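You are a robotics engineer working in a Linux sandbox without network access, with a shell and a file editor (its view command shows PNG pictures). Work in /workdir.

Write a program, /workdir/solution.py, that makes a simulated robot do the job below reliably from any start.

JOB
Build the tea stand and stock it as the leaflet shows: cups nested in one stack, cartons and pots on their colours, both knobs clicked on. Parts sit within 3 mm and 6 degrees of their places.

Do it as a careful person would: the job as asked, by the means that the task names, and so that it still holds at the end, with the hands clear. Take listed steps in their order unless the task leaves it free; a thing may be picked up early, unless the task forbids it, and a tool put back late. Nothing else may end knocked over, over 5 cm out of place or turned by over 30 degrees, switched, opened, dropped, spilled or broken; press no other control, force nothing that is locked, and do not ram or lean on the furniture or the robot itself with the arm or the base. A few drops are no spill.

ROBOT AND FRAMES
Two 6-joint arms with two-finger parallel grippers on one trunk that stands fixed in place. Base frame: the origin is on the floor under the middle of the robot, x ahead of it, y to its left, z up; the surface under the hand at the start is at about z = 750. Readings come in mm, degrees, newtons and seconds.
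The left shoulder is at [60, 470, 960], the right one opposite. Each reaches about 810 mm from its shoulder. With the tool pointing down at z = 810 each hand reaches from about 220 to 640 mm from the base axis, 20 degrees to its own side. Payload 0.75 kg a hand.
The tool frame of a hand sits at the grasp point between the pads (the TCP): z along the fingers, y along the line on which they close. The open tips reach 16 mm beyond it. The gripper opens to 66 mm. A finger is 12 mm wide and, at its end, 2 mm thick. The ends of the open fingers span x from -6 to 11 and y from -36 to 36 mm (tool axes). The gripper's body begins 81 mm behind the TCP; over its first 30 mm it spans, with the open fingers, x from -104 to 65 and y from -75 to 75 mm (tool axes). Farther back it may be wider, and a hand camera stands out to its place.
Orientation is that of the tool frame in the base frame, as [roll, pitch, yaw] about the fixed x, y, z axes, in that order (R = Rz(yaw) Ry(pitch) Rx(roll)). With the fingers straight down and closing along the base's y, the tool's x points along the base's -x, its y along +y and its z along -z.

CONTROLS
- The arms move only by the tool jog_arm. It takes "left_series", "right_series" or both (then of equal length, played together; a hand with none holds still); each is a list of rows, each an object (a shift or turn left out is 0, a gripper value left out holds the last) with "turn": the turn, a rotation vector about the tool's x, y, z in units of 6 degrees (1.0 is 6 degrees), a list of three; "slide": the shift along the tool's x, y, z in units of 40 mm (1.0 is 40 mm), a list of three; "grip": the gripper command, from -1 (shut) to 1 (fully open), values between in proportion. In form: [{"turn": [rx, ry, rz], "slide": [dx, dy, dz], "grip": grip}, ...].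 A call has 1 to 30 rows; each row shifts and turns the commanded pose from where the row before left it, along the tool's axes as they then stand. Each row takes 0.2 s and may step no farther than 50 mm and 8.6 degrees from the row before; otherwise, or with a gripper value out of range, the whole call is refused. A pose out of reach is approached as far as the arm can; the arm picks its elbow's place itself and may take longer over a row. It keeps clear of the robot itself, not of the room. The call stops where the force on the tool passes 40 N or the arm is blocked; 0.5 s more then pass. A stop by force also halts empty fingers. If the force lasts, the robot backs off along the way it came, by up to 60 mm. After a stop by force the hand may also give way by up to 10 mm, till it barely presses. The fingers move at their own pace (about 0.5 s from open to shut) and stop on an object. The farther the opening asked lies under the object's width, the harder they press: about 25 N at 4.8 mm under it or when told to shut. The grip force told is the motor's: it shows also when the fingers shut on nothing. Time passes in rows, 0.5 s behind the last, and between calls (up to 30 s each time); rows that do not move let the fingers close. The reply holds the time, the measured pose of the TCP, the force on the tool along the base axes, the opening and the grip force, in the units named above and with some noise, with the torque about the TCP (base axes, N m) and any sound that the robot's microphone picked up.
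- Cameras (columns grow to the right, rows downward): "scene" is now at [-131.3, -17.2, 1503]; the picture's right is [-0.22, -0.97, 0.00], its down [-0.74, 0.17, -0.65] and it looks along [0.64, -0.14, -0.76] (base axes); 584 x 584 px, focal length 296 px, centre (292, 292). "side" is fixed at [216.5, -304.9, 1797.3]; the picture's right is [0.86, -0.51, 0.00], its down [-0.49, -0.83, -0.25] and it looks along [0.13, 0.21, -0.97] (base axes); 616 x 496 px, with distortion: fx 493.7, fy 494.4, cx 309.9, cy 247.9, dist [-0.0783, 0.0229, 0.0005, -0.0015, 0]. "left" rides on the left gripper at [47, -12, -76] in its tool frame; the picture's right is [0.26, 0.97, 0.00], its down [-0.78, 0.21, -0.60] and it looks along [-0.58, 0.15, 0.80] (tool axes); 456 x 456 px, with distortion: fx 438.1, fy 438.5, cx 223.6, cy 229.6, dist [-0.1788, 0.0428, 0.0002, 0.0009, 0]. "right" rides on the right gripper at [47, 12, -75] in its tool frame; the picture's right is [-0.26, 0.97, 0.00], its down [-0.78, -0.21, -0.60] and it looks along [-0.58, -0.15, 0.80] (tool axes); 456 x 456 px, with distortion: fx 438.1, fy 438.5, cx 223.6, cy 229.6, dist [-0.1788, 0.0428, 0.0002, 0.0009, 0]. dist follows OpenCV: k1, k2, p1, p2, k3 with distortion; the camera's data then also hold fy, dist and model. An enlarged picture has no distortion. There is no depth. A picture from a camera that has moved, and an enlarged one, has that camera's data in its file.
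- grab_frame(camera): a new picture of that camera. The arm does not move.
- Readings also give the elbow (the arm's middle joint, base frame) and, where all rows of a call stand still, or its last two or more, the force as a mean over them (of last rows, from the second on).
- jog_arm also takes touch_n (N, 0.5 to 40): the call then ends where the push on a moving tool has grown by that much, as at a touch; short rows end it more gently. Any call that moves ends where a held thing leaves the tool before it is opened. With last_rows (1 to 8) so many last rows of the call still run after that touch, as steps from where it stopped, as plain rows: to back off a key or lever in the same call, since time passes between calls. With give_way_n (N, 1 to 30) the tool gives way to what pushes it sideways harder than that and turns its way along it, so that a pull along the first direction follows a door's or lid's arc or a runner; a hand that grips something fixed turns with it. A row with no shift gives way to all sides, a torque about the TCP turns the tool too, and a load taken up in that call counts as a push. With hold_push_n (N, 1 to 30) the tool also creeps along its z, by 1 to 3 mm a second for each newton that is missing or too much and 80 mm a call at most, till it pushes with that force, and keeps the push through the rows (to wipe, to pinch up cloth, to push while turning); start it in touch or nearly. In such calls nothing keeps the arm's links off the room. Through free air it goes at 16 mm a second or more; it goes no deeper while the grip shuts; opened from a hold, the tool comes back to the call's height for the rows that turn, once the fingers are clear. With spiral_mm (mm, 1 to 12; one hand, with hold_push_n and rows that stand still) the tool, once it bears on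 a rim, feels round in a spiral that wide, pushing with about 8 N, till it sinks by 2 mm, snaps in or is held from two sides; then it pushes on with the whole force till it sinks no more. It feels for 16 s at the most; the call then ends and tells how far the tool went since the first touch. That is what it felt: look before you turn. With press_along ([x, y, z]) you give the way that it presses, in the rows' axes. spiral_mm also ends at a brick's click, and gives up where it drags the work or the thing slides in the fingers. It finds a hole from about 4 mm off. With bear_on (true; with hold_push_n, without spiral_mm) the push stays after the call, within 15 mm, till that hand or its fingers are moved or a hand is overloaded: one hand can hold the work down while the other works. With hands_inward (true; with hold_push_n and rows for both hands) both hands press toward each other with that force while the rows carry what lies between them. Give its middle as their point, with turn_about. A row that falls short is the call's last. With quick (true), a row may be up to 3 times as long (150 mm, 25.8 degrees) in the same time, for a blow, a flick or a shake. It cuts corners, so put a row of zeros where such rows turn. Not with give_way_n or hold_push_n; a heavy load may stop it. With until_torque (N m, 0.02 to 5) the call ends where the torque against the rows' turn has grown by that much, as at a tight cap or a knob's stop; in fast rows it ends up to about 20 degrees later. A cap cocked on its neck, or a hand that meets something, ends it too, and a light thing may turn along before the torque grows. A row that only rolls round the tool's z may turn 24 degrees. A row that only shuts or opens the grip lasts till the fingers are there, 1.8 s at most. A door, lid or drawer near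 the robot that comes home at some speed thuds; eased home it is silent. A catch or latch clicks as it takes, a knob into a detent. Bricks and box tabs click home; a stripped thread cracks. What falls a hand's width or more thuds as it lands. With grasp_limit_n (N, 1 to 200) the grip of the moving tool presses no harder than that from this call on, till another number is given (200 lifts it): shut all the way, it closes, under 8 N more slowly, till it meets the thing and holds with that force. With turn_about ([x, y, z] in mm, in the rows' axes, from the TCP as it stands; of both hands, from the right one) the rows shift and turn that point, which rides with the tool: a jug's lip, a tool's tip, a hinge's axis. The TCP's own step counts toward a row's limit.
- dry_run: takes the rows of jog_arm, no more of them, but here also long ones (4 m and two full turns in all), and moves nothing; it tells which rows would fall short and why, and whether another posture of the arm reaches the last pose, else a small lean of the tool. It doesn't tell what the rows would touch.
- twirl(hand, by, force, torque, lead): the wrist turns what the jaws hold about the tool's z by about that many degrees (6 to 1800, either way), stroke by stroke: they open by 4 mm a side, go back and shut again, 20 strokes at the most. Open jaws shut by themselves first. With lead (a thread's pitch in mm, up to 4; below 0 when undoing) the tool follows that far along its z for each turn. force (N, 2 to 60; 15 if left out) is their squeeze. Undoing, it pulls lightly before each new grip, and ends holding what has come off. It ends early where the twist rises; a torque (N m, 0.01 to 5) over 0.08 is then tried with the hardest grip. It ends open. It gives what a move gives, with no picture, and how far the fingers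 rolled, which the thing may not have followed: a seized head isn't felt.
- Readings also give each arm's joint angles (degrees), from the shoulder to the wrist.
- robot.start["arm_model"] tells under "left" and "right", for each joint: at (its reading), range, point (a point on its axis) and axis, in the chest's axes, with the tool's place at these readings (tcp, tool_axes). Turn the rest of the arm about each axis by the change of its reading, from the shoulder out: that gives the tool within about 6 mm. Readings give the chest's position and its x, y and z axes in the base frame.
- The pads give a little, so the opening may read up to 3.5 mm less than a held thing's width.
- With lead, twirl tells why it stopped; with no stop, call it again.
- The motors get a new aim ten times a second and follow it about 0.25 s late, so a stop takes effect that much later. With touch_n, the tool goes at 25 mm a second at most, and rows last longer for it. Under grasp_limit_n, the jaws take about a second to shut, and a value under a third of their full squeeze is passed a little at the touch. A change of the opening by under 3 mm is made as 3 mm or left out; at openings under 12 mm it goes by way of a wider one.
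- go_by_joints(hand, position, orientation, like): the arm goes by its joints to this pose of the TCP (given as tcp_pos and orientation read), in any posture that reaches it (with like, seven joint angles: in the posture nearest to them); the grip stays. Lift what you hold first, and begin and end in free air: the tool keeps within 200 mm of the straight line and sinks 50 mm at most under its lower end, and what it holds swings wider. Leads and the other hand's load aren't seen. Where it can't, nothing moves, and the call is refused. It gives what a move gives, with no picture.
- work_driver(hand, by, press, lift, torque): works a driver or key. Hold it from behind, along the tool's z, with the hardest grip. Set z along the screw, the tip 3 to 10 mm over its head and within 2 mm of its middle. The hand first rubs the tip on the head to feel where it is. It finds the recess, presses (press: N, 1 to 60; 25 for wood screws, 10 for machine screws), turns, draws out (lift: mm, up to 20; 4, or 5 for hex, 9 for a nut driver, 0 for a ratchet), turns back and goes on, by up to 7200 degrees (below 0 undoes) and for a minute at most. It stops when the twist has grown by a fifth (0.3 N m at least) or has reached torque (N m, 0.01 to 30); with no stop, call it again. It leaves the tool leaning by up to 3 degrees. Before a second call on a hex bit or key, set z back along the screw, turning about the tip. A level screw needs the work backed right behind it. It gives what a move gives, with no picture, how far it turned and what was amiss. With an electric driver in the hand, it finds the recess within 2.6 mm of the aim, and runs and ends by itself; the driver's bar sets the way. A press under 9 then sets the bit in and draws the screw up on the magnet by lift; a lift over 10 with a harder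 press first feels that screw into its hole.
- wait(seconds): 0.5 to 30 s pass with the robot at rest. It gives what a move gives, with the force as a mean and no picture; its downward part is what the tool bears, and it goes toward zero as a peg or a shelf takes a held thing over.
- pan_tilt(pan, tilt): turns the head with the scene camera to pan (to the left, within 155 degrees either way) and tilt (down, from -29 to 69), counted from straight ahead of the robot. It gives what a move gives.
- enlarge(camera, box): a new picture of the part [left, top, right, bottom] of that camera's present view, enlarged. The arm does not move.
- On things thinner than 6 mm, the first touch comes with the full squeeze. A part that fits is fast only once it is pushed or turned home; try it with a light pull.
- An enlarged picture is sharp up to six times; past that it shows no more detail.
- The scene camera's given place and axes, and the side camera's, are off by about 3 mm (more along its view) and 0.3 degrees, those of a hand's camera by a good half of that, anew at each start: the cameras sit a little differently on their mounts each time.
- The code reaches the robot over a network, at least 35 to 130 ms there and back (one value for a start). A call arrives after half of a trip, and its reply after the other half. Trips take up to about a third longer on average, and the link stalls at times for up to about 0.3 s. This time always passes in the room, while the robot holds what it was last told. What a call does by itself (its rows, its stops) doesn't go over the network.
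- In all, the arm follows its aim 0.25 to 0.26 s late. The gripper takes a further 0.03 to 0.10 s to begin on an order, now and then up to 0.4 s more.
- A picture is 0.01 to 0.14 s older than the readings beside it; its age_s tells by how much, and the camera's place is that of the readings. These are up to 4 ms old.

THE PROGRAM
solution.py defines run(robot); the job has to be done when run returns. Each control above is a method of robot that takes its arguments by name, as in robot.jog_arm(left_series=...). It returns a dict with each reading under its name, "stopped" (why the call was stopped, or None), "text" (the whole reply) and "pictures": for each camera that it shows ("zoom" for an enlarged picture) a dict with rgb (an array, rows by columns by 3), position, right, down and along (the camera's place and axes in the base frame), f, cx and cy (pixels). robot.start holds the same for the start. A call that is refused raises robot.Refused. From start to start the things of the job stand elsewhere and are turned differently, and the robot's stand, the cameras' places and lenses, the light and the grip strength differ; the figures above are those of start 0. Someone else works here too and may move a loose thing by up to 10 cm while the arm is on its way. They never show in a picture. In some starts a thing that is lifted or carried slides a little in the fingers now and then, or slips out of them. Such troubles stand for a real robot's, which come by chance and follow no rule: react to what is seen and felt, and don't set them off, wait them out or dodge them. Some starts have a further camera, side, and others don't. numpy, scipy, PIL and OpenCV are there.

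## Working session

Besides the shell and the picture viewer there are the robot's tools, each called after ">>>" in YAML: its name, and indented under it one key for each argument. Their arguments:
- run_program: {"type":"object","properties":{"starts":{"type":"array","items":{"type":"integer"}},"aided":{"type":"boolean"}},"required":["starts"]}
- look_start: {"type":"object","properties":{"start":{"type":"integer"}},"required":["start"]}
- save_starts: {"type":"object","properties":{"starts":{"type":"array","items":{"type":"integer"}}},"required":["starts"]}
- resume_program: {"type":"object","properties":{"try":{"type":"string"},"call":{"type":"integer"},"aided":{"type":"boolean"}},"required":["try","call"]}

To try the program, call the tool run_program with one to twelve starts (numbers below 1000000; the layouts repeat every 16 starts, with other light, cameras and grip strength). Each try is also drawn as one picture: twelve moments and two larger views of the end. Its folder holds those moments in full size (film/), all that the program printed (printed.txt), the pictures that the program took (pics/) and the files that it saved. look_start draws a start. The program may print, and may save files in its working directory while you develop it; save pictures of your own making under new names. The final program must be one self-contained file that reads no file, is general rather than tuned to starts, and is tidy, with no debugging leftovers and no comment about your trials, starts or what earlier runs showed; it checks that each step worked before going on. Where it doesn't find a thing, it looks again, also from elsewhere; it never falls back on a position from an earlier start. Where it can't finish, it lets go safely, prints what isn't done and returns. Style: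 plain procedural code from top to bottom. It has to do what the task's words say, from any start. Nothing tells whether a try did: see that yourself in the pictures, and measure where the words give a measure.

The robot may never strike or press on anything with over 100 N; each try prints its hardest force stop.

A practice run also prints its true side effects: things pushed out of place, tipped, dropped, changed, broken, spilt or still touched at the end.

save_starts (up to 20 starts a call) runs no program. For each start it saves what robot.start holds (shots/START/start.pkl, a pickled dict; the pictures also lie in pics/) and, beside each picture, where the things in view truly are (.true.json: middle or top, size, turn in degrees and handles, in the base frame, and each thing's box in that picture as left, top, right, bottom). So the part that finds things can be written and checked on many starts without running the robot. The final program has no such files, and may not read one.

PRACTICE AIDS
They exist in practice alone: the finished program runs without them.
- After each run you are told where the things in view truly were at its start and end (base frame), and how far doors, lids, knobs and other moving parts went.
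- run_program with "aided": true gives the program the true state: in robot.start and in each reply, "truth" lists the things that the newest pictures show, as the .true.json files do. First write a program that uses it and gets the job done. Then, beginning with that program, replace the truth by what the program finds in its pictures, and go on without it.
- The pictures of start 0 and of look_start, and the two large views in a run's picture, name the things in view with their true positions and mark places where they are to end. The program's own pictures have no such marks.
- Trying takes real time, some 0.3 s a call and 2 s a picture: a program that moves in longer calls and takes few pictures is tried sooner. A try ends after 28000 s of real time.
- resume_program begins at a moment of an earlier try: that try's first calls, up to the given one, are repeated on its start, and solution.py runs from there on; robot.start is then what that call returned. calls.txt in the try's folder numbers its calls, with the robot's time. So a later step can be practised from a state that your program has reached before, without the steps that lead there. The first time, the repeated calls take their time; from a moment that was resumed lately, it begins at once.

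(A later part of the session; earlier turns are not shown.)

```bash
cd /workdir; ls; wc -l src/*.py; cat build.sh; cat src/00_head.py src/10_geometry.py src/20_parts.py
```

```text
build.sh
dev.py
mont.py
pics
runs
shots
solution.py
src
src_old1
src_old2
start0
tmp
    36 src/00_head.py
   217 src/10_geometry.py
   115 src/20_parts.py
   316 src/30_vision.py
   134 src/40_arm.py
   125 src/45_path.py
   212 src/50_look.py
   146 src/60_plan.py
   220 src/70_handle.py
   134 src/80_job.py
    58 src/base0.py
    40 src/e1.py
    17 src/e10.py
    20 src/e11.py
    39 src/e12.py
    19 src/e13.py
    33 src/e14.py
    14 src/e15.py
    47 src/e2.py
    29 src/e3.py
    15 src/e4.py
    37 src/e5.py
    21 src/e6.py
    31 src/e7.py
    12 src/e8.py
    24 src/e9.py
    99 src/wrap.py
  2210 total
#!/bin/bash
# usage: build.sh experiment [run tag]
cd /workdir
cat src/[0-9]*.py src/wrap.py src/$1.py > solution.py
if [ -n "$2" ]; then echo "RESUME=('$2','$3')" >> solution.py; grep "CHECKPOINT $3" runs/$2/log.txt; fi
python -m pyflakes solution.py 2>/dev/null | head; python -c "import ast;ast.parse(open('solution.py').read())"
"""Builds the tea stand of the leaflet and stocks it."""
import itertools

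import cv2
import numpy as np
from numpy.linalg import norm
from scipy.spatial import ConvexHull

EDGE_STEP = 1.5          # mm between the points that stand for an edge
ROUND_EDGE = 500         # edges numbered from here on are outlines of round faces
DARK = 6.0               # added to pixel values before their logarithm is taken
CELL = 4                 # pixels along the side of a cell in the search for things
UP = np.array([0.0, 0.0, 1.0])
SAG = 3.0                # mm that the tool hangs below its aim
TOOL_PLAY = np.array([0.35, 0.35, 0.35, 0.1, 0.1, 0.1])       # what the arm's model leaves unexplained
LOW_JOINTS = np.array([-160, -85, 19, -165, 14, -166])
HIGH_JOINTS = np.array([160, 78, 150, 165, 120, 166])
RELIEF_CORNER, RELIEF_PITCH, RELIEF_CELLS = np.array([100.0, -800.0]), 1.5, (600, 1068)
MARGINS = np.array([1.5, 4.5, 9.0, 18.0])
SAFE_HEIGHT = 25.0       # mm that the hand and its load keep above all things on their way
PAD = np.array([2.5, 0.0, 8.0])                        # the middle of the pads' ends, in the tool's axes
HOVER = 26.0             # mm above the first touch from which the hand comes down
RELEASE = 10.0           # mm by which the fingers open to let go
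SLACK_UP, SLACK_DOWN = -7.0, 5.5       # mm that the tool stays above its aim after rising and after sinking
FRICTION = np.array([0, 1.0, 0.85, 0, 0.25, 0])       # degrees that a joint's aim turns back before the joint follows
AGILITY = np.array([0.002, 0.1, 0.002, 1, 1, 1])      # how readily each joint takes on a fine correction
PECKS = ((0, 0), (0, 0), (0, 0.7), (0.7, -0.4), (-0.7, -0.4), (0, 0), (0, -1.1), (1.1, 0.6), (-1.1, 0.6), (0, 0))
SQUEEZE = {"cup": 4}     # N, for things that give in a full grip
SURVEY_LOOKS = (((250, -120, 400), (80, 0, 20)), ((100, -260, 350), (40, -70, 20)), ((330, -60, 420), (260, -30, 0)))

STATE = {"covariance": np.zeros((0, 0))}     # also the robot, its last reply and the scene camera
FRAMES = []                                  # every pose that is estimated
ARMS = {}
THINGS = {}


# ---------------------------------------------------------------- poses (4 x 4 matrices; mm and degrees)

def pose(position=(0, 0, 0), rotation=None):
    T = np.eye(4)
    T[:3, 3] = position
    if rotation is not None:
        T[:3, :3] = rotation
    return T


def turn(vector):
    """Rotation matrix of a rotation vector."""
    return cv2.Rodrigues(np.radians(np.asarray(vector, float)))[0]


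def turn_vector(R):
    sine = np.array([R[2, 1] - R[1, 2], R[0, 2] - R[2, 0], R[1, 0] - R[0, 1]]) / 2
    size, cosine = norm(sine), (np.trace(R) - 1) / 2
    if size < 1e-4:
        return np.degrees(sine if cosine > 0 else cv2.Rodrigues(np.ascontiguousarray(R))[0].ravel())
    return np.degrees(sine / size * np.arctan2(size, cosine))


def step(change):
    """Pose of six numbers: a shift and a rotation vector."""
    return pose(change[:3], turn(change[3:]))


def difference(A, B):
    """The six numbers that lead from pose A to pose B, in A's axes."""
    D = inverse(A) @ B
    return np.r_[D[:3, 3], turn_vector(D[:3, :3])]


def inverse(T):
    return pose(-T[:3, :3].T @ T[:3, 3], T[:3, :3].T)


def apply(T, points):
    return np.asarray(points, float) @ T[:3, :3].T + T[:3, 3]


def flat(x, y, z, yaw=0.0):
    return pose((x, y, z), turn((0, 0, yaw)))


def shifted(T, by):
    return pose(T[:3, 3] + by, T[:3, :3])


def unit(v):
    v = np.asarray(v, float)
    return v / np.maximum(norm(v, axis=-1, keepdims=True), 1e-12)


def yaw_of(T):
    return np.degrees(np.arctan2(T[1, 0], T[0, 0]))


def tilt_of(T):
    return np.degrees(np.arccos(np.clip(T[2, 2], -1, 1)))


def nearest_rotation(axes):
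    u, _, v = np.linalg.svd(np.array(axes, float).T)
    return u @ v


def tool_pose(position, along, x_toward):
    z = unit(along)
    x = unit(np.asarray(x_toward, float) - z * np.dot(x_toward, z))
    return pose(position, np.c_[x, np.cross(z, x), z])


# ---------------------------------------------------------------- convex solids, from which all shapes are made

def hull(corners, colour=None, lines=(), holes=()):
    """A convex solid. One without a colour only hides what is behind it."""
    corners = np.asarray(corners, float)
    planes = np.unique(np.round(ConvexHull(corners).equations, 5), axis=0)
    return dict(normals=planes[:, :3], offsets=-planes[:, 3], cone=None, corners=corners,
                colour=colour, lines=list(lines), rings=[], holes=list(holes))


def prism(outline, y0, y1, colour=None, holes=()):
    """A convex outline in x and z, drawn out along y."""
    front, back = ([(x, y, z) for x, z in outline] for y in (y0, y1))
    lines = list(zip(front, back)) + [(side[i - 1], side[i]) for side in (front, back) for i in range(len(side))]
    return hull(front + back, colour, lines, holes)


def block(x, y, z, colour=None, holes=()):
    return prism([(x[0], z[0]), (x[1], z[0]), (x[1], z[1]), (x[0], z[1])], y[0], y[1], colour, holes)


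def drum(x, y, z, radii, colour=None, holes=()):
    """An upright cylinder or cone, with one radius for each of its two heights."""
    slope = (radii[1] - radii[0]) / (z[1] - z[0])
    corners = [(x + r * np.cos(a), y + r * np.sin(a), h) for r, h in zip(radii, z) for a in np.arange(12) * np.pi / 6]
    return dict(normals=np.array([[0, 0, -1.0], [0, 0, 1.0]]), offsets=np.array([-z[0], z[1]], float),
                cone=(x, y, radii[0] - slope * z[0], slope), corners=np.array(corners), colour=colour,
                lines=[], rings=[(x, y, h, r) for h, r in zip(z, radii)], holes=list(holes))


def shape(solids):
    """Several solids as one body, with points along all their edges."""
    points, tangents, edges = [np.zeros((0, 3))], [np.zeros((0, 3))], [np.zeros(0, int)]
    for piece in [p for s in solids for p in [s] + s["holes"] if p["colour"] is not None]:
        for a, b in piece["lines"]:
            span = np.subtract(b, a)
            count = int(norm(span) / EDGE_STEP)
            if count > 1:
                points.append(a + np.outer((np.arange(count) + 0.5) / count, span))
                tangents.append(np.tile(unit(span), (count, 1)))
                edges.append(np.full(count, len(edges)))
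        for x, y, z, r in piece["rings"]:
            a = np.linspace(0, 2 * np.pi, 4 * int(np.pi * r / EDGE_STEP / 2), endpoint=False)
            points.append(np.c_[x + r * np.cos(a), y + r * np.sin(a), z + 0 * a])
            tangents.append(np.c_[-np.sin(a), np.cos(a), 0 * a])
            edges.append(np.full(len(a), len(edges)))
    corners = np.vstack([s["corners"] for s in solids])
    low, high = corners.min(0), corners.max(0)
    return dict(solids=solids, points=np.vstack(points), tangents=np.vstack(tangents), edges=np.concatenate(edges),
                corners=corners, low=low, high=high, middle=(low + high) / 2, radius=norm(high - low) / 2 + 2)


def crossing(solid, origin, rays):
    """Where rays enter and leave a convex solid, and by which faces (-1: the round one)."""
    rate = solid["normals"] @ rays.T
    rate[rate == 0] = 1e-12
    t = (solid["offsets"] - solid["normals"] @ origin)[:, None] / rate
    entering, leaving = np.where(rate < 0, t, -np.inf), np.where(rate > 0, t, np.inf)
    face_in, face_out = entering.argmax(0), leaving.argmin(0)
    t_in, t_out = entering.max(0), leaving.min(0)
    if solid["cone"]:
        x, y, radius, slope = solid["cone"]
        start = np.array([origin[0] - x, origin[1] - y, radius + slope * origin[2]])
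        way, sign = rays * (1, 1, slope), np.array([1, 1, -1])
        a, b, c = way ** 2 @ sign + 1e-12, way @ (start * sign), start ** 2 @ sign
        root = np.sqrt(np.maximum(b * b - a * c, 0))
        first, second = (-b - root) / a, (-b + root) / a
        first = np.where((a < 0) & (way[:, 2] < 0), -np.inf, np.where(b * b < a * c, np.inf, first))
        second = np.where((a < 0) & (way[:, 2] > 0), np.inf, second)
        face_in, face_out = np.where(first > t_in, -1, face_in), np.where(second < t_out, -1, face_out)
        t_in, t_out = np.maximum(t_in, first), np.minimum(t_out, second)
    return t_in, t_out, face_in, face_out


def face_normals(solid, faces, points):
    normals = solid["normals"][faces]
    if solid["cone"]:
        x, y, _, slope = solid["cone"]
        around = unit(np.c_[unit(points[:, :2] - (x, y)), np.full(len(points), -slope)])
        normals = np.where(faces[:, None] < 0, around, normals)
    return normals


def cast(bodies, origin, rays):
    """Distance, body and expected log colour that each unit ray meets. Bodies are (shape, pose) pairs."""
    depth, owner = np.full(len(rays), 1e5), np.full(len(rays), -1)
    colour = np.full((len(rays), 3), np.nan)
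    for index, (body, T) in enumerate(bodies):
        centre = apply(T, body["middle"]) - origin
        near = np.flatnonzero(centre @ centre - (rays @ centre) ** 2 < body["radius"] ** 2)
        if not len(near):
            continue
        start, ways = (origin - T[:3, 3]) @ T[:3, :3], rays[near] @ T[:3, :3]
        for solid in body["solids"]:
            t, t_out, face, _ = crossing(solid, start, ways)
            hit = np.flatnonzero((t < t_out) & (t > 0) & (t < depth[near]))
            if not len(hit):
                continue
            t, t_out, way = t[hit], t_out[hit], ways[hit]
            normal = face_normals(solid, face[hit], start + t[:, None] * way)
            paint = np.tile(np.array(solid["colour"] or (np.nan,) * 3, float), (len(hit), 1))
            for hole in solid["holes"]:
                h_in, h_out, _, h_face = crossing(hole, start, way)
                inside = np.flatnonzero((h_in < t + 0.02) & (t < h_out))
                if len(inside):
                    t[inside] = h_out[inside]
                    normal[inside] = -face_normals(hole, h_face[inside], start + t[inside, None] * way[inside])
                    paint[inside] = hole["colour"] or np.nan
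            seen = (t < t_out - 0.02) & (t < depth[near[hit]])
            where = near[hit[seen]]
            depth[where], owner[where] = t[seen], index
            colour[where] = np.log(paint[seen] * (0.62 + 0.38 * normal[seen] @ T[2, :3])[:, None] + DARK)
    return depth, owner, colour


def distance_to(body, T, points):
    """How far the points are from a body, at least; below zero inside. Holes count as filled."""
    local = (points - T[:3, 3]) @ T[:3, :3]
    best = np.full(len(points), np.inf)
    for solid in body["solids"]:
        beyond = (solid["normals"] @ local.T - solid["offsets"][:, None]).max(0)
        if solid["cone"]:
            x, y, radius, slope = solid["cone"]
            beyond = np.maximum(beyond, np.hypot(local[:, 0] - x, local[:, 1] - y) - radius - slope * local[:, 2])
        best = np.minimum(best, beyond)
    return best



def skin(body, pitch=6.0):
    """Points all over the surface of a body, by which it is tested against others."""
    if "skin" not in body:
        points = []
        for solid in body["solids"]:
            for a, b, c in solid["corners"][ConvexHull(solid["corners"]).simplices]:
                count = int(max(norm(b - a), norm(c - a), norm(c - b)) / (0.6 * pitch)) + 1
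                u, v = np.array(np.triu_indices(count + 1)) / count
                points.append(a + np.outer(u, b - a) + np.outer(1 - v, c - a))
        points = np.vstack(points)
        first = np.unique(np.round(points / pitch), axis=0, return_index=True)[1]
        body["skin"] = np.vstack([body["corners"], points[first]])
    return body["skin"]

# ---------------------------------------------------------------- the kit (origin at the foot, x along the long side)

WALNUT, BIRCH, TEAL, OAK = (74, 51, 35), (106, 90, 58), (38, 59, 60), (101, 93, 69)
GROOVE, RECESS, CUP_BROWN, CUP_WHITE, FINGER_GREY = (32, 20, 12), (53, 37, 26), (54, 38, 23), (135, 135, 128), (17, 17, 18)
PAINT = {"green": (37, 82, 47), "red": (98, 38, 33), "yellow": (127, 105, 29), "white": (120, 122, 120), "black": (22, 25, 27)}
TRAY_Z, TABLE_Z = 755.0, 750.0
DECK, GROOVE_DEPTH, RECESS_DEPTH = 26.0, 8.0, 8.0
WALL_Y, DIVIDER_X, PANEL_X, CUP_X = 42.0, 45.0, 135.0, -90.0
CUP_PITCH = 8.0
CARTONS, POTS, PLATES = ("green", "red", "yellow"), ("white", "black"), ("divider", "panel")
POCKET_X = {"green": -27.0, "red": 0.0, "yellow": 27.0, "white": 69.6, "black": 110.6}


def base_shape():
    floor = DECK - RECESS_DEPTH
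    holes = [block((-150.5, 150.5), (y - 3.25, y + 3.25), (DECK - GROOVE_DEPTH, DECK), GROOVE) for y in (-WALL_Y, WALL_Y)]
    holes.append(drum(CUP_X, 0, (floor, DECK), (24.75, 24.75), RECESS))
    marks = []
    for colour, x in POCKET_X.items():
        if colour in POTS:
            holes.append(drum(x, 0, (floor, DECK), (17.75, 17.75), RECESS))
        else:
            holes.append(block((x - 11.75, x + 11.75), (-28.75, 28.75), (floor, DECK), RECESS))
        radius = 12 if colour in POTS else 9
        marks.append(drum(x, 0, (floor, floor + 0.3), (radius, radius), PAINT[colour]))
    return shape([block((-160, 160), (-60, 60), (12, DECK), WALNUT, holes), block((-158, 158), (-56, 56), (0, 12))] + marks)


def wall_shape():
    ends = [-150] + [x + side * 3.3 for x in (-PANEL_X, -DIVIDER_X, DIVIDER_X, PANEL_X) for side in (-1, 1)] + [150]
    teeth = [prism([(a, 36), (b, 36), (b, 54), (b - 2, 56), (a + 2, 56), (a, 54)], -3, 3, BIRCH)
             for a, b in zip(ends[::2], ends[1::2])]
    return shape([block((-150, 150), (-3, 3), (0, 36), BIRCH)] + teeth)


def cross_plate(half_outline, more=()):
    """A plate with two slots from below, which straddle the long walls."""
    outline = half_outline + [(-x, z) for x, z in half_outline[::-1]]
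    ends = [-58, -WALL_Y - 3.3, -WALL_Y + 3.3, WALL_Y - 3.3, WALL_Y + 3.3, 58]
    legs = [prism([(a + 1.5, 0), (b - 1.5, 0), (b, 1.5), (b, 24.5), (a, 24.5), (a, 1.5)], -3, 3, BIRCH)
            for a, b in zip(ends[::2], ends[1::2])]
    return shape([prism([(-58, 24.5), (58, 24.5)] + outline, -3, 3, BIRCH)] + legs + list(more))


def tray_shape():
    """The tray with its holders, the table and the leaflet, seen from where the base lies when it is delivered."""
    solids = [block((-368, 368), (-185, 125), (-5, 0), TEAL), block((-650, 650), (-215, 520), (-30, -5), OAK)]
    solids += [block((x - 8, x + 8), (y - 8.5, y + 8.5), (0, 10)) for x in (-110, 110) for y in (-93, -146)]
    solids += [block((x - 9.5, x + 9.5), (21, 81), (0, 12)) for x in (205, 245, 285, 325)]
    solids += [block((x - 4, x + 4), (88, 118), (0, 16)) for x in (-90, 90)]
    solids += [block((x - 4, x + 4), (-190, 130), (-5, 5)) for x in (-368, 368)]
    solids += [block((-372, 372), (y - 4, y + 4), (-5, 5)) for y in (-186, 126)]
    solids.append(hull([(x, y, z) for x in (-245, 195) for y, z in ((195, -5), (400, -5), (335, 265))]))
    for solid in solids:
        solid["lines"] = []
    return shape(solids)


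SHAPES = {
    "base": base_shape(),
    "wall": wall_shape(),
    "tray": tray_shape(),
    "divider": cross_plate([(58, 60), (52, 66)]),
    "panel": cross_plate([(58, 60), (20, 131), (14, 135)], [drum(0, 0, (135, 157), (3, 3), WALNUT)]),
    "rail": shape([block((-155, 155), (-12, 12), (0, 10), WALNUT,
                         [drum(x, 0, (0, 10), (4, 4), GROOVE) for x in (-PANEL_X, PANEL_X)])]),
    "cup": shape([drum(0, 0, (0, 60), (22.5, 29.6), CUP_BROWN, [drum(0, 0, (4, 60), (22.5, 28.9))]),
                  drum(0, 0, (60, 61.8), (30.7, 30.7), CUP_WHITE, [drum(0, 0, (60, 61.8), (28.9, 28.9))])]),
    "knob": shape([drum(0, 0, (0, 15.5), (9.9, 9.9), PAINT["red"]), drum(0, 0, (15.5, 20), (9.9, 7), PAINT["red"])]),
}
for name in CARTONS:
    SHAPES[name] = shape([block((-28, 28), (-11, 11), (0, 78), PAINT[name])])
for name in POTS:
    SHAPES[name] = shape([drum(0, 0, (0, 70), (17, 17), PAINT[name], [drum(0, 0, (3, 70), (15.3, 15.3))]),
                          drum(0, 0, (70, 100), (13.5, 16))])
for name, body in SHAPES.items():
    body["round"] = name in ("cup", "knob") + POTS
    body["height"] = 70 if name in POTS else body["high"][2]
    body["colours"] = [solid["colour"] for solid in body["solids"] if solid["colour"]]
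SHAPES["black"]["colours"] += [(22, 33, 33), (62, 50, 32)]       # the tray mirrored in it, and its stirrers

# Each part by name, with its kind and, if it comes in a holder, its place on the tray.
PARTS = [("base", "base", None), ("near wall", "wall", flat(0, -145.7, 0)), ("far wall", "wall", flat(0, -92.8, 0)),
         ("first divider", "divider", flat(205.5, 51.1, 0, 90)), ("second divider", "divider", flat(245.5, 51.1, 0, 90)),
         ("first panel", "panel", flat(285.5, 51.1, 0, 90)), ("second panel", "panel", flat(325.5, 51.1, 0, 90)),
         ("rail", "rail", flat(0, 103, 16))]
PARTS += [(colour + " carton", colour, None) for colour in CARTONS]
PARTS += [("cup %d" % number, "cup", None) for number in range(1, 6)]
PARTS += [(colour + " pot", colour, None) for colour in POTS]
PARTS += [("knob %d" % number, "knob", None) for number in (1, 2)]


def finger_shape(side):
    """A finger, from its inner face at the tip. Only the edges that the hand's camera sees are marked."""
    def section(z, x, y):
        return [(a, side * b, z) for a in x for b in y]

    tip, waist = section(15.27, (-1.67, 8.08), (0, 2.5)), section(-20.7, (-14.47, 15.42), (3.53, 17.68))
    lines = [(tip[0], waist[0]), (tip[3], waist[3]), (tip[0], tip[2])]
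    return shape([hull(tip + waist, FINGER_GREY, lines),
                  hull(waist + section(-60, (-28, 29), (5, 30)) + section(-75, (-20, 20), (5, 28)))])


def palm_shape(side):
    """The gripper behind its fingers, with the cameras on it and the wrist."""
    rail = [(x, y, z) for z in (-72, -103) for sx in (-1, 1) for sy in (-1, 1) for x, y in ((33 * sx, 45 * sy), (20 * sx, 76 * sy))]
    return shape([hull(rail), block((33, 68), sorted((-side * 2, -side * 22)), (-100, -74)),
                  block((-107, -33), (-26, 26), (-140, -92)), block((-33, 33), (-33, 33), (-225, -103))])


FINGER_SHAPES = [finger_shape(side) for side in (1, -1)]
FOREARM = shape([block((-25, 25), (-48, 48), (-70, 22)), block((-26, 26), (-30, 30), (-320, -70))])
UPPER_ARM = shape([block((-70, 35), (-55, 55), (-40, 330))])
```

```bash
cd /workdir; cat src/30_vision.py src/40_arm.py
```

```text
# ---------------------------------------------------------------- cameras

def project(picture, X):
    """Pixels of points that are given in the camera's axes."""
    x, y = X[:, 0] / X[:, 2], X[:, 1] / X[:, 2]
    if "dist" in picture:
        k1, k2, p1, p2, k3 = picture["dist"]
        r2 = np.minimum(x * x + y * y, 1.5)
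        gain = 1 + r2 * (k1 + r2 * (k2 + r2 * k3))
        x, y = x * gain + 2 * p1 * x * y + p2 * (r2 + 2 * x * x), y * gain + p1 * (r2 + 2 * y * y) + 2 * p2 * x * y
    return np.c_[picture["f"] * x + picture["cx"], picture.get("fy", picture["f"]) * y + picture["cy"]]


def sight(picture, pixels):
    """Unit rays through pixels, in the camera's axes."""
    focal = np.array([picture["f"], picture.get("fy", picture["f"])])
    rays = np.c_[(pixels - (picture["cx"], picture["cy"])) / focal, np.ones(len(pixels))]
    for _ in range(6 if "dist" in picture else 0):
        rays[:, :2] += (pixels - project(picture, rays)) / focal
    return unit(rays)


def stated_pose(picture):
    return pose(picture["position"], nearest_rotation([picture["right"], picture["down"], picture["along"]]))


def in_picture(picture, pixels, border=0):
    height, width = picture["rgb"].shape[:2]
    return np.all((pixels > border) & (pixels < (width - border, height - border)), axis=-1)


def read_pixels(image, pixels):
    where = np.ascontiguousarray(pixels - 0.5, np.float32)
    return cv2.remap(image, where, None, cv2.INTER_LINEAR, borderMode=cv2.BORDER_REPLICATE)


# ---------------------------------------------------------------- what is believed about poses
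# A frame is a dict with a pose "T", given in the frame that it rides "on" or in the world. All estimated frames
# share one covariance, in which each has a slot of six numbers. A thing is a frame with a "shape".

def frame(T, on=None, sigmas=None, **more):
    f = dict(T=np.array(T, float), on=on, slot=None, **more)
    if sigmas is not None:
        size = len(STATE["covariance"])
        STATE["covariance"] = np.pad(STATE["covariance"], (0, 6))
        f.update(slot=np.arange(size, size + 6), gear=np.eye(6), total=np.zeros(6))
        FRAMES.append(f)
        loosen(f, sigmas)
    return f


def loosen(f, sigmas, keep=1.0):
    """Adds doubt to a frame's pose, keeping the given share of its former error."""
    covariance, slot = STATE["covariance"], f["slot"]
    covariance[slot] *= keep
    covariance[:, slot] *= keep
    covariance[slot, slot] += np.square(sigmas)


def put(f, T, on, sigmas):
    """Starts a frame anew at a pose in the world."""
    f.update(T=inverse(where(on)) @ T, on=on)
    loosen(f, sigmas, keep=0)


def where(f):
    return np.eye(4) if f is None else where(f["on"]) @ f["T"]


def carriers(f):
    """The estimated frames whose poses move this one, by their slots."""
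    found = {} if f["on"] is None else carriers(f["on"])
    return found if f["slot"] is None else {**found, f["slot"][0]: f}


def nudge(change):
    for f in FRAMES:
        f["T"] = f["T"] @ step(f["gear"] @ change[f["slot"]])
        f["total"] = f["total"] + change[f["slot"]]


def remember():
    return STATE["covariance"].copy(), [dict(f) for f in FRAMES]


def restore(memory):
    STATE["covariance"] = memory[0].copy()
    for f, saved in zip(FRAMES, memory[1]):
        f.update(saved)


def motion(f, against, P):
    """How points of a frame move against another, in world axes, with the slots that matter."""
    mine, others = carriers(f), carriers(against)
    slots, columns = [], []
    for key in sorted(set(mine) ^ set(others)):
        carrier, sign = (mine[key], 1) if key in mine else (others[key], -1)
        F = where(carrier)
        spin = np.radians(np.cross(F[:3, :3].T[None], (P - F[:3, 3])[:, None])).transpose(0, 2, 1)
        columns.append(sign * np.concatenate([np.broadcast_to(F[:3, :3], spin.shape), spin], axis=2) @ carrier["gear"])
        slots.append(carrier["slot"])
    return np.concatenate(columns, axis=2), np.concatenate(slots)


def doubt_of(thing, against):
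    """The standard error of a thing's corners against another frame."""
    J, slots = motion(thing, against, apply(where(thing), [thing["shape"]["low"], thing["shape"]["high"]]))
    return np.sqrt(np.einsum("nij,jk,nik->", J, STATE["covariance"][np.ix_(slots, slots)], J) / 2)


# ---------------------------------------------------------------- fitting shapes to the edges in pictures
# A view is a picture with the "frame" of its camera and the bodies of the "robot" at that time.
# A group holds the edge points of one thing in one view.

def outline_points(body, eye):
    """Edge points of a body, with the lines along which its round faces turn away from the eye."""
    points, tangents, edges = [body["points"]], [body["tangents"]], [body["edges"]]
    for solid in body["solids"]:
        if solid["cone"] and solid["colour"] is not None:
            x, y, radius, slope = solid["cone"]
            z = np.arange(-solid["offsets"][0] + 1, solid["offsets"][1] - 0.9, EDGE_STEP)
            cosine = (radius + slope * eye[2]) / max(np.hypot(eye[0] - x, eye[1] - y), 1e-6)
            for side in (-1, 1) if abs(cosine) < 0.95 and len(z) else ():
                a = np.arctan2(eye[1] - y, eye[0] - x) + side * np.arccos(cosine)
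                points.append(np.c_[x + (radius + slope * z) * np.cos(a), y + (radius + slope * z) * np.sin(a), z])
                tangents.append(np.tile(unit([slope * np.cos(a), slope * np.sin(a), 1]), (len(z), 1)))
                edges.append(np.full(len(z), ROUND_EDGE + len(edges)))
    return np.vstack(points), np.vstack(tangents), np.concatenate(edges)


def known_things():
    return [t for t in THINGS.values() if t["known"]]


def expected_edges(view, things, spacing=5.0):
    """For each thing, the edge points that this view should show, and the change of colour across each."""
    C, bodies = where(view["frame"]), known_things() + view["robot"]
    found = []
    for thing in things:
        M = inverse(C) @ where(thing)
        points, tangents, edges = outline_points(thing["shape"], inverse(M)[:3, 3])
        X = apply(M, points)
        X[:, 2] = np.maximum(X[:, 2], 1e-3)
        pixels = project(view, X)
        along = project(view, X + 0.1 * tangents @ M[:3, :3].T) - pixels
        pitch = norm(along, axis=1) * 10 * EDGE_STEP
        run = np.floor(np.cumsum(np.minimum(pitch / spacing, 1)))
        keep = in_picture(view, pixels, 5) & (X[:, 2] > 15) & (np.diff(run, prepend=0) > 0)
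        keep &= pitch > 0.25 * EDGE_STEP * view["f"] / X[:, 2]
        if keep.any():
            found.append(dict(view=view, thing=thing, points=points[keep], edges=edges[keep], pixels=pixels[keep],
                              across=unit(along[keep])[:, ::-1] * (1, -1), range=norm(X[keep], axis=1)))
    if not found:
        return []
    pixels, across, reach, edges = (np.concatenate([g[key] for g in found]) for key in ("pixels", "across", "range", "edges"))
    aside = np.maximum(0.4, 0.15 * view["f"] / reach)[:, None] * across
    probes = np.vstack([pixels + k * aside + k * (2.2 * across if abs(k) > 1 else 0) / 2 for k in (-1, 1, -2, 2)])
    depth, owner, colour = cast([(b["shape"], where(b)) for b in bodies], C[:3, 3], sight(view, probes) @ C[:3, :3].T)
    depth, owner, colour = depth.reshape(4, -1), owner.reshape(4, -1), colour.reshape(4, -1, 3)
    index = np.concatenate([np.full(len(g["points"]), [b is g["thing"] for b in bodies].index(True)) for g in found])
    slack = 1.0 + 3 * norm(aside, axis=1) * reach / view["f"]
    slack = np.where(edges >= ROUND_EDGE, slack + 6, slack)
    real = ((owner[:2] == index) & (abs(depth[:2] - reach) < slack)).any(0) & (depth[:2] > reach - slack - 5).all(0)
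    change = colour[1] - colour[0]
    with np.errstate(invalid="ignore"):
        size = norm(change, axis=1)
        real &= (size > 0.25) & (norm(colour[2] - colour[0], axis=1) + norm(colour[3] - colour[1], axis=1) < 0.6 * size)
    start = 0
    for group in found:
        part = slice(start, start + len(group["points"]))
        start = part.stop
        group["change"] = change[part]
        for key in ("points", "edges", "pixels", "across", "range", "change"):
            group[key] = group[key][real[part]]
    return [g for g in found if len(g["points"])]


def locate(group):
    """Sets the pixels of a group's points, and returns how they move with the numbers in its slots."""
    view = group["view"]
    C = where(view["frame"])
    P = apply(where(group["thing"]), group["points"])
    X = (P - C[:3, 3]) @ C[:3, :3]
    group["pixels"] = project(view, X)
    slope = np.stack([project(view, X + 0.01 * axis) - group["pixels"] for axis in C[:3, :3]], axis=2) * 100
    J, group["slots"] = motion(group["thing"], view["frame"], P)
    return slope @ J


def side_by_side(groups, blocks):
    """One matrix of the groups' blocks, with a column for each slot that any of them has."""
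    slots = np.unique(np.concatenate([g["slots"] for g in groups]))
    rows = [np.zeros(block.shape[:-1] + slots.shape) for block in blocks]
    for row, group, block in zip(rows, groups, blocks):
        row[..., np.searchsorted(slots, group["slots"])] = block
    return np.concatenate(rows), slots


def edge_strength(group, pixels, reach, width=1.0):
    """The picture's change of colour of the expected kind, at whole steps of width pixels across each edge point."""
    view, across = group["view"], group["across"]
    if width not in view.setdefault("smooth", {}):
        view["smooth"][width] = cv2.GaussianBlur(view["rgb"].astype(np.float32), (0, 0), 0.7 * width)
    line = pixels[:, None] + width * np.arange(-reach - 1, reach + 2)[None, :, None] * across[:, None]
    along = (across[:, ::-1] * (1, -1))[:, None]
    profile = sum(read_pixels(view["smooth"][width], line + k * along) for k in (-1.5, 0, 1.5)) / 3
    weights = unit(group["change"]) / (profile.mean(1) + DARK)
    return np.einsum("nsc,nc->ns", profile[:, 2:] - profile[:, :-2], weights) / 2


def find_edges(group, pixels, reach, doubt):
    """For each edge point, how far across it the picture's edge lies, and how clear that edge is (0 to 1)."""
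    strength = edge_strength(group, pixels, reach + 1)
    middle, offsets = strength[:, 1:-1], np.arange(-reach, reach + 1)
    peak = (middle >= strength[:, :-2]) & (middle > strength[:, 2:])
    clear = np.clip(middle / (0.03 + 0.08 * norm(group["change"], axis=1))[:, None], 0, 1.5) * peak
    best = (clear * np.exp(-0.5 * (offsets / doubt) ** 2)).argmax(1)
    rows = np.arange(len(best))
    before, at, after = (strength[rows, best + k] for k in range(3))
    fine = np.clip((before - after) / np.minimum(2 * (before - 2 * at + after), -1e-9), -0.5, 0.5)
    return offsets[best] + fine, np.clip((clear[rows, best] - 0.3) / 0.6, 0, 1)


def refine(groups, prior, drift, schedule):
    """Robust least squares on the edges. The drift is the change since the prior. Returns the new covariance."""
    for doubt in schedule:
        blocks, weights, scales = [], [], []
        for group in groups:
            blocks.append(np.einsum("ni,nij->nj", group["across"], locate(group)))
            miss, clear = find_edges(group, group["pixels"], int(2 * doubt + 1), doubt)
            blur = np.hypot(0.3, group["thing"].get("play", 0.1) * group["view"]["f"] / group["range"])
            crowd = np.bincount(group["edges"])[group["edges"]]
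            group.update(miss=miss, good=(clear > 0.3) & (abs(miss) < 0.5 + 2 * blur))
            weights.append(clear / blur ** 2 / (1 + crowd / 5))
            scales.append(np.hypot(0.5 * doubt, blur))
        J, slots = side_by_side(groups, blocks)
        miss, weight, scale = (np.concatenate(a) for a in ([g["miss"] for g in groups], weights, scales))
        stiffness = np.linalg.inv(prior[np.ix_(slots, slots)])
        change = np.zeros(len(slots))
        for _ in range(4):
            w = weight / (1 + ((miss - J @ change) / scale) ** 2) ** 2
            H = (J.T * w) @ J + stiffness
            change = np.linalg.solve(H, J.T @ (w * miss) - stiffness @ drift[slots])
        gain = prior[:, slots] @ stiffness
        total = gain @ (drift[slots] + change)
        nudge(total - drift)
        drift[:] = total
    covariance = prior - gain @ (prior[slots] - np.linalg.solve(H, gain.T))
    return (covariance + covariance.T) / 2


def search(groups, covariance, drift, rounds=4, count=480):
    """Moves the frames to where the edges agree best, among poses drawn from the covariance, if these differ much."""
    some = slice(None, None, max(1, sum(len(g["points"]) for g in groups) // 260))
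    J, slots = side_by_side(groups, [locate(g)[some] for g in groups])
    root = np.linalg.cholesky(covariance[np.ix_(slots, slots)] + 1e-9 * np.eye(len(slots)))
    J = J @ root
    sizes, axes = np.linalg.eigh(np.einsum("nij,nik->jk", J, J) / len(J))
    sizes, axes = np.sqrt(np.maximum(sizes[-6:], 1e-9)), axes[:, -6:]
    if norm(sizes) < 1.5:
        return False
    J = np.split(J @ axes, np.cumsum([len(g["points"][some]) for g in groups])[:-1])
    random = np.random.default_rng(0)
    leaders, jitter = np.zeros((1, 6)), np.ones(6)
    for width in np.geomspace(np.clip(norm(sizes) / 4, 1.5, 7), 1.2, rounds):
        trials = np.repeat(leaders, count // len(leaders), axis=0)
        trials = np.vstack([leaders, trials + random.normal(size=trials.shape) * jitter])
        score = -0.004 * sum(len(slope) for slope in J) * (trials ** 2).sum(1)
        for group, slope in zip(groups, J):
            moved = group["pixels"][some] + np.einsum("nij,hj->hni", slope, trials)
            gradient = read_pixels(gradients(group["view"], width), moved)
            wanted = (group["across"][some, :, None] * unit(group["change"][some])[:, None]).reshape(-1, 6)
            wanted = wanted / (0.08 + 0.15 * norm(group["change"][some], axis=1, keepdims=True))
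            score += np.tanh(np.einsum("hnc,nc->hn", gradient, wanted.astype(np.float32))).sum(1)
        leaders = trials[np.argsort(-score)[:8]]
        jitter = np.minimum(0.6, 0.6 * width / sizes)
    change = covariance[:, slots] @ np.linalg.solve(root.T, axes @ leaders[0])
    nudge(change)
    drift += change
    return True


def gradients(view, width):
    width = round(width * 2) / 2
    if width not in view.setdefault("gradients", {}):
        smooth = cv2.GaussianBlur(np.log(view["rgb"].astype(np.float32) + DARK), (0, 0), width)
        view["gradients"][width] = np.dstack([cv2.Sobel(smooth, -1, *d, scale=width / 8) for d in ((1, 0), (0, 1))])
    return view["gradients"][width]


def fit(views, things):
    """Corrects all frames so that the things' edges lie on the pictures' edges. Well known things come first."""
    prior = covariance = STATE["covariance"]
    drift = np.zeros(len(prior))
    groups = [g for view in views for g in expected_edges(view, things)]
    steady = [t for t in things if t is THINGS["tray"] or t["slot"] is not None and doubt_of(t, THINGS["tray"]) < 2.5]
    stages = [[g for g in groups if g["view"] is view and any(g["thing"] is t for t in steady)] for view in views]
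    stages += [[g for g in groups if g["thing"] is thing] for thing in things if not any(thing is t for t in steady)]
    done = []
    for stage in stages:
        done += stage
        if stage and (search(stage, covariance, drift) or len(done) == len(stage)):
            covariance = refine(done, prior, drift, (2.5, 1.5))
    groups = [g for view in views for g in expected_edges(view, things)]
    if groups:
        STATE["covariance"] = refine(groups, prior, drift, (2.0, 1.3, 1.0, 0.8))
    return groups


def agreement(groups, thing=None, view=None):
    """The share of expected edge points that were found, and their number."""
    good = [g["good"] for g in groups if (thing is None or g["thing"] is thing) and (view is None or g["view"] is view)]
    good = np.concatenate(good + [np.zeros(0, bool)])
    return good.sum() / max(len(good), 1), int(good.sum())


# ---------------------------------------------------------------- the arms' build
# Joint angles here: heading, lean of the upper arm, bend of the elbow, forearm roll, wrist bend, tool roll.
# The readings are off by what the frames stand, flange (the joints' zeros), tool and camera come to hold.

def set_up_arm(start, hand):
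    model = start["arm_model"][hand]
    chest = pose(start["chest position"], nearest_rotation(start["chest axes"]))
    shoulder, elbow, wrist = np.array(model["point"])[[1, 3, 5]]
    tool = chest @ pose(model["tcp"], nearest_rotation(model["tool_axes"]))
    arm = dict(name=hand, side=1 if hand == "left" else -1, shoulder=pose(apply(chest, shoulder)), aim=tool, reading=tool,
               lengths=(norm(elbow - shoulder), norm(wrist - elbow), norm(model["tcp"] - wrist)), held=None, resting=False,
               mount=inverse(tool) @ stated_pose(start["pictures"][hand]))
    arm["stand"] = frame(arm["shoulder"], None, (5, 5, 2, 0.4, 0.4, 0.2))
    arm["flange"] = frame(np.eye(4), arm["stand"], (0.8, 0.8, 0.6, 2.2, 2.2, 2.2))
    arm["tool"] = frame(np.eye(4), arm["flange"], TOOL_PLAY)
    arm["camera"] = frame(arm["mount"], arm["tool"], (1.8, 1.8, 1.8, 0.2, 0.2, 0.2))
    arm["grip"] = frame(np.eye(4), arm["tool"], np.ones(6))
    arm["fingers"] = [frame(np.eye(4), arm["tool"], shape=s, play=0.05) for s in FINGER_SHAPES]
    arm["palm"] = frame(np.eye(4), arm["tool"], shape=palm_shape(arm["side"]))
    arm["limbs"] = [frame(np.eye(4), arm["stand"], shape=s) for s in (UPPER_ARM, FOREARM)]
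    ARMS[hand] = arm


def other(arm):
    return ARMS["right" if arm["name"] == "left" else "left"]


def links(arm, q):
    """Poses of upper arm, forearm, wrist housing, wrist and tool about the shoulder; each has its z along the link."""
    upper_length, fore_length, hand_length = arm["lengths"]
    upper = pose(rotation=turn((0, 0, q[0])) @ turn((0, q[1], 0)))
    fore = upper @ pose((0, 0, upper_length), turn((0, q[2], 0)))
    housing = fore @ pose((0, 0, fore_length), turn((0, 0, q[3])))
    wrist = housing @ pose(rotation=turn((0, q[4], 0)))
    return upper, fore, housing, wrist, wrist @ pose((0, 0, hand_length), turn((0, 0, q[5])))


def solve_joints(arm, T):
    """Joint angles, elbow up, that put the tool at poses about the shoulder, or as near as the stretched arm gets."""
    upper, fore, hand = arm["lengths"]
    x, y, z = np.moveaxis(T[..., :3, 3] - hand * T[..., :3, 2], -1, 0)
    reach, heading = np.sqrt(x * x + y * y + z * z), np.arctan2(y, x)
    bend = np.arccos(np.clip((reach ** 2 - upper ** 2 - fore ** 2) / (2 * upper * fore), -1, 1))
    lean = np.arccos(z / reach) - np.arctan2(fore * np.sin(bend), upper + fore * np.cos(bend))
    along = np.stack([np.sin(lean + bend) * np.cos(heading), np.sin(lean + bend) * np.sin(heading), np.cos(lean + bend)], -1)
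    level = np.stack([-np.sin(heading), np.cos(heading), 0 * heading], -1)
    R = np.stack([np.cross(level, along), level, along], -2) @ T[..., :3, :3]
    wrist = np.arctan2(R[..., 1, 2], R[..., 0, 2]), np.arccos(np.clip(R[..., 2, 2], -1, 1)), np.arctan2(R[..., 2, 1], -R[..., 2, 0])
    return np.degrees(np.stack([heading, lean, bend, *wrist], -1))


def joints_for(arm, T):
    return solve_joints(arm, inverse(arm["stand"]["T"]) @ T)


def tool_at(arm, q):
    return arm["stand"]["T"] @ links(arm, q)[-1]


def strain(arm, q):
    """How awkward postures are; infinite beyond the joints' ranges."""
    reading = q - arm["flange"]["total"]
    room = np.minimum(reading - LOW_JOINTS, HIGH_JOINTS - reading)
    return np.where(room.min(-1) < 0, np.inf, (1 - np.minimum(room / 16, 1)) ** 2 @ (1, 1, 3, 1, 2, 1))


def note_reading(arm, reading):
    """Moves the frames of an arm to a new reading of its tool's pose."""
    moved = difference(arm["reading"], reading)
    keep = np.exp(-norm(moved[:3]) / 250 - norm(moved[3:]) / 50 - 0.005)
    arm["tool"]["T"] = step(keep * difference(np.eye(4), arm["tool"]["T"]))
    loosen(arm["tool"], TOOL_PLAY * np.sqrt(1 - keep ** 2), keep)
    arm["reading"] = reading
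    arm["q"] = solve_joints(arm, inverse(arm["shoulder"]) @ reading) + arm["flange"]["total"]
    upper, _, housing, _, tool = links(arm, arm["q"])
    gear = [100 * difference(tool, links(arm, arm["q"] + 0.01 * joint)[-1]) for joint in np.eye(6)]
    arm["flange"].update(T=tool, gear=np.transpose(gear))
    arm["limbs"][0]["T"], arm["limbs"][1]["T"] = upper, housing


def note_reply(reply):
    STATE["reply"] = reply
    for hand, arm in ARMS.items():
        roll, pitch, yaw = reply[hand + "_orientation"]
        note_reading(arm, pose(reply[hand + "_tcp_pos"], turn((0, 0, yaw)) @ turn((0, pitch, 0)) @ turn((roll, 0, 0))))
        arm["opening"] = reply[hand + "_gripper_width"]
        for finger, side in zip(arm["fingers"], (1, -1)):
            finger["T"] = pose((0, side * arm["opening"] / 2, 0))


def bodies_of(arm):
    return arm["fingers"] + [arm["palm"]] + arm["limbs"]


# ---------------------------------------------------------------- moving

def jog(arm, aims, stride=30.0, **options):
    """Leads the commanded pose through the aims. Returns why it was stopped, or None."""
    rows = []
    for A, B in zip([arm["aim"]] + aims, aims):
        shift, spin = B[:3, 3] - A[:3, 3], difference(A, B)[3:]
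        count = max(1, int(np.ceil(max(norm(shift), 4.5 * norm(spin)) / stride)))
        for i in range(count):
            axes = A[:3, :3] @ turn(spin * i / count)
            rows.append({"slide": (shift @ axes / count / 40).tolist(), "turn": (spin / count / 6).tolist()})
    arm["aim"] = aims[-1]
    for first in range(0, len(rows), 30):
        reply = STATE["robot"].jog_arm(**{arm["name"] + "_series": rows[first:first + 30]}, **options)
        note_reply(reply)
        if reply["stopped"]:
            arm["aim"] = arm["reading"]
            return reply["stopped"]
    return None


def aim_for(arm, q):
    return arm["shoulder"] @ links(arm, q - arm["flange"]["total"])[-1]


def turn_joints(arm, by, stride=14.0):
    """Moves the aim by as much as turns the joints by these angles."""
    q = solve_joints(arm, inverse(arm["shoulder"]) @ arm["aim"])
    return jog(arm, [arm["shoulder"] @ links(arm, q + by)[-1]], stride)


def joints_toward(arm, goal):
    return joints_for(arm, goal) - joints_for(arm, where(arm["tool"]))


def set_opening(arm, opening, **options):
    rows = [{"grip": float(np.clip(opening / 33 - 1, -1, 1))}]
    note_reply(STATE["robot"].jog_arm(**{arm["name"] + "_series": rows}, **options))
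```

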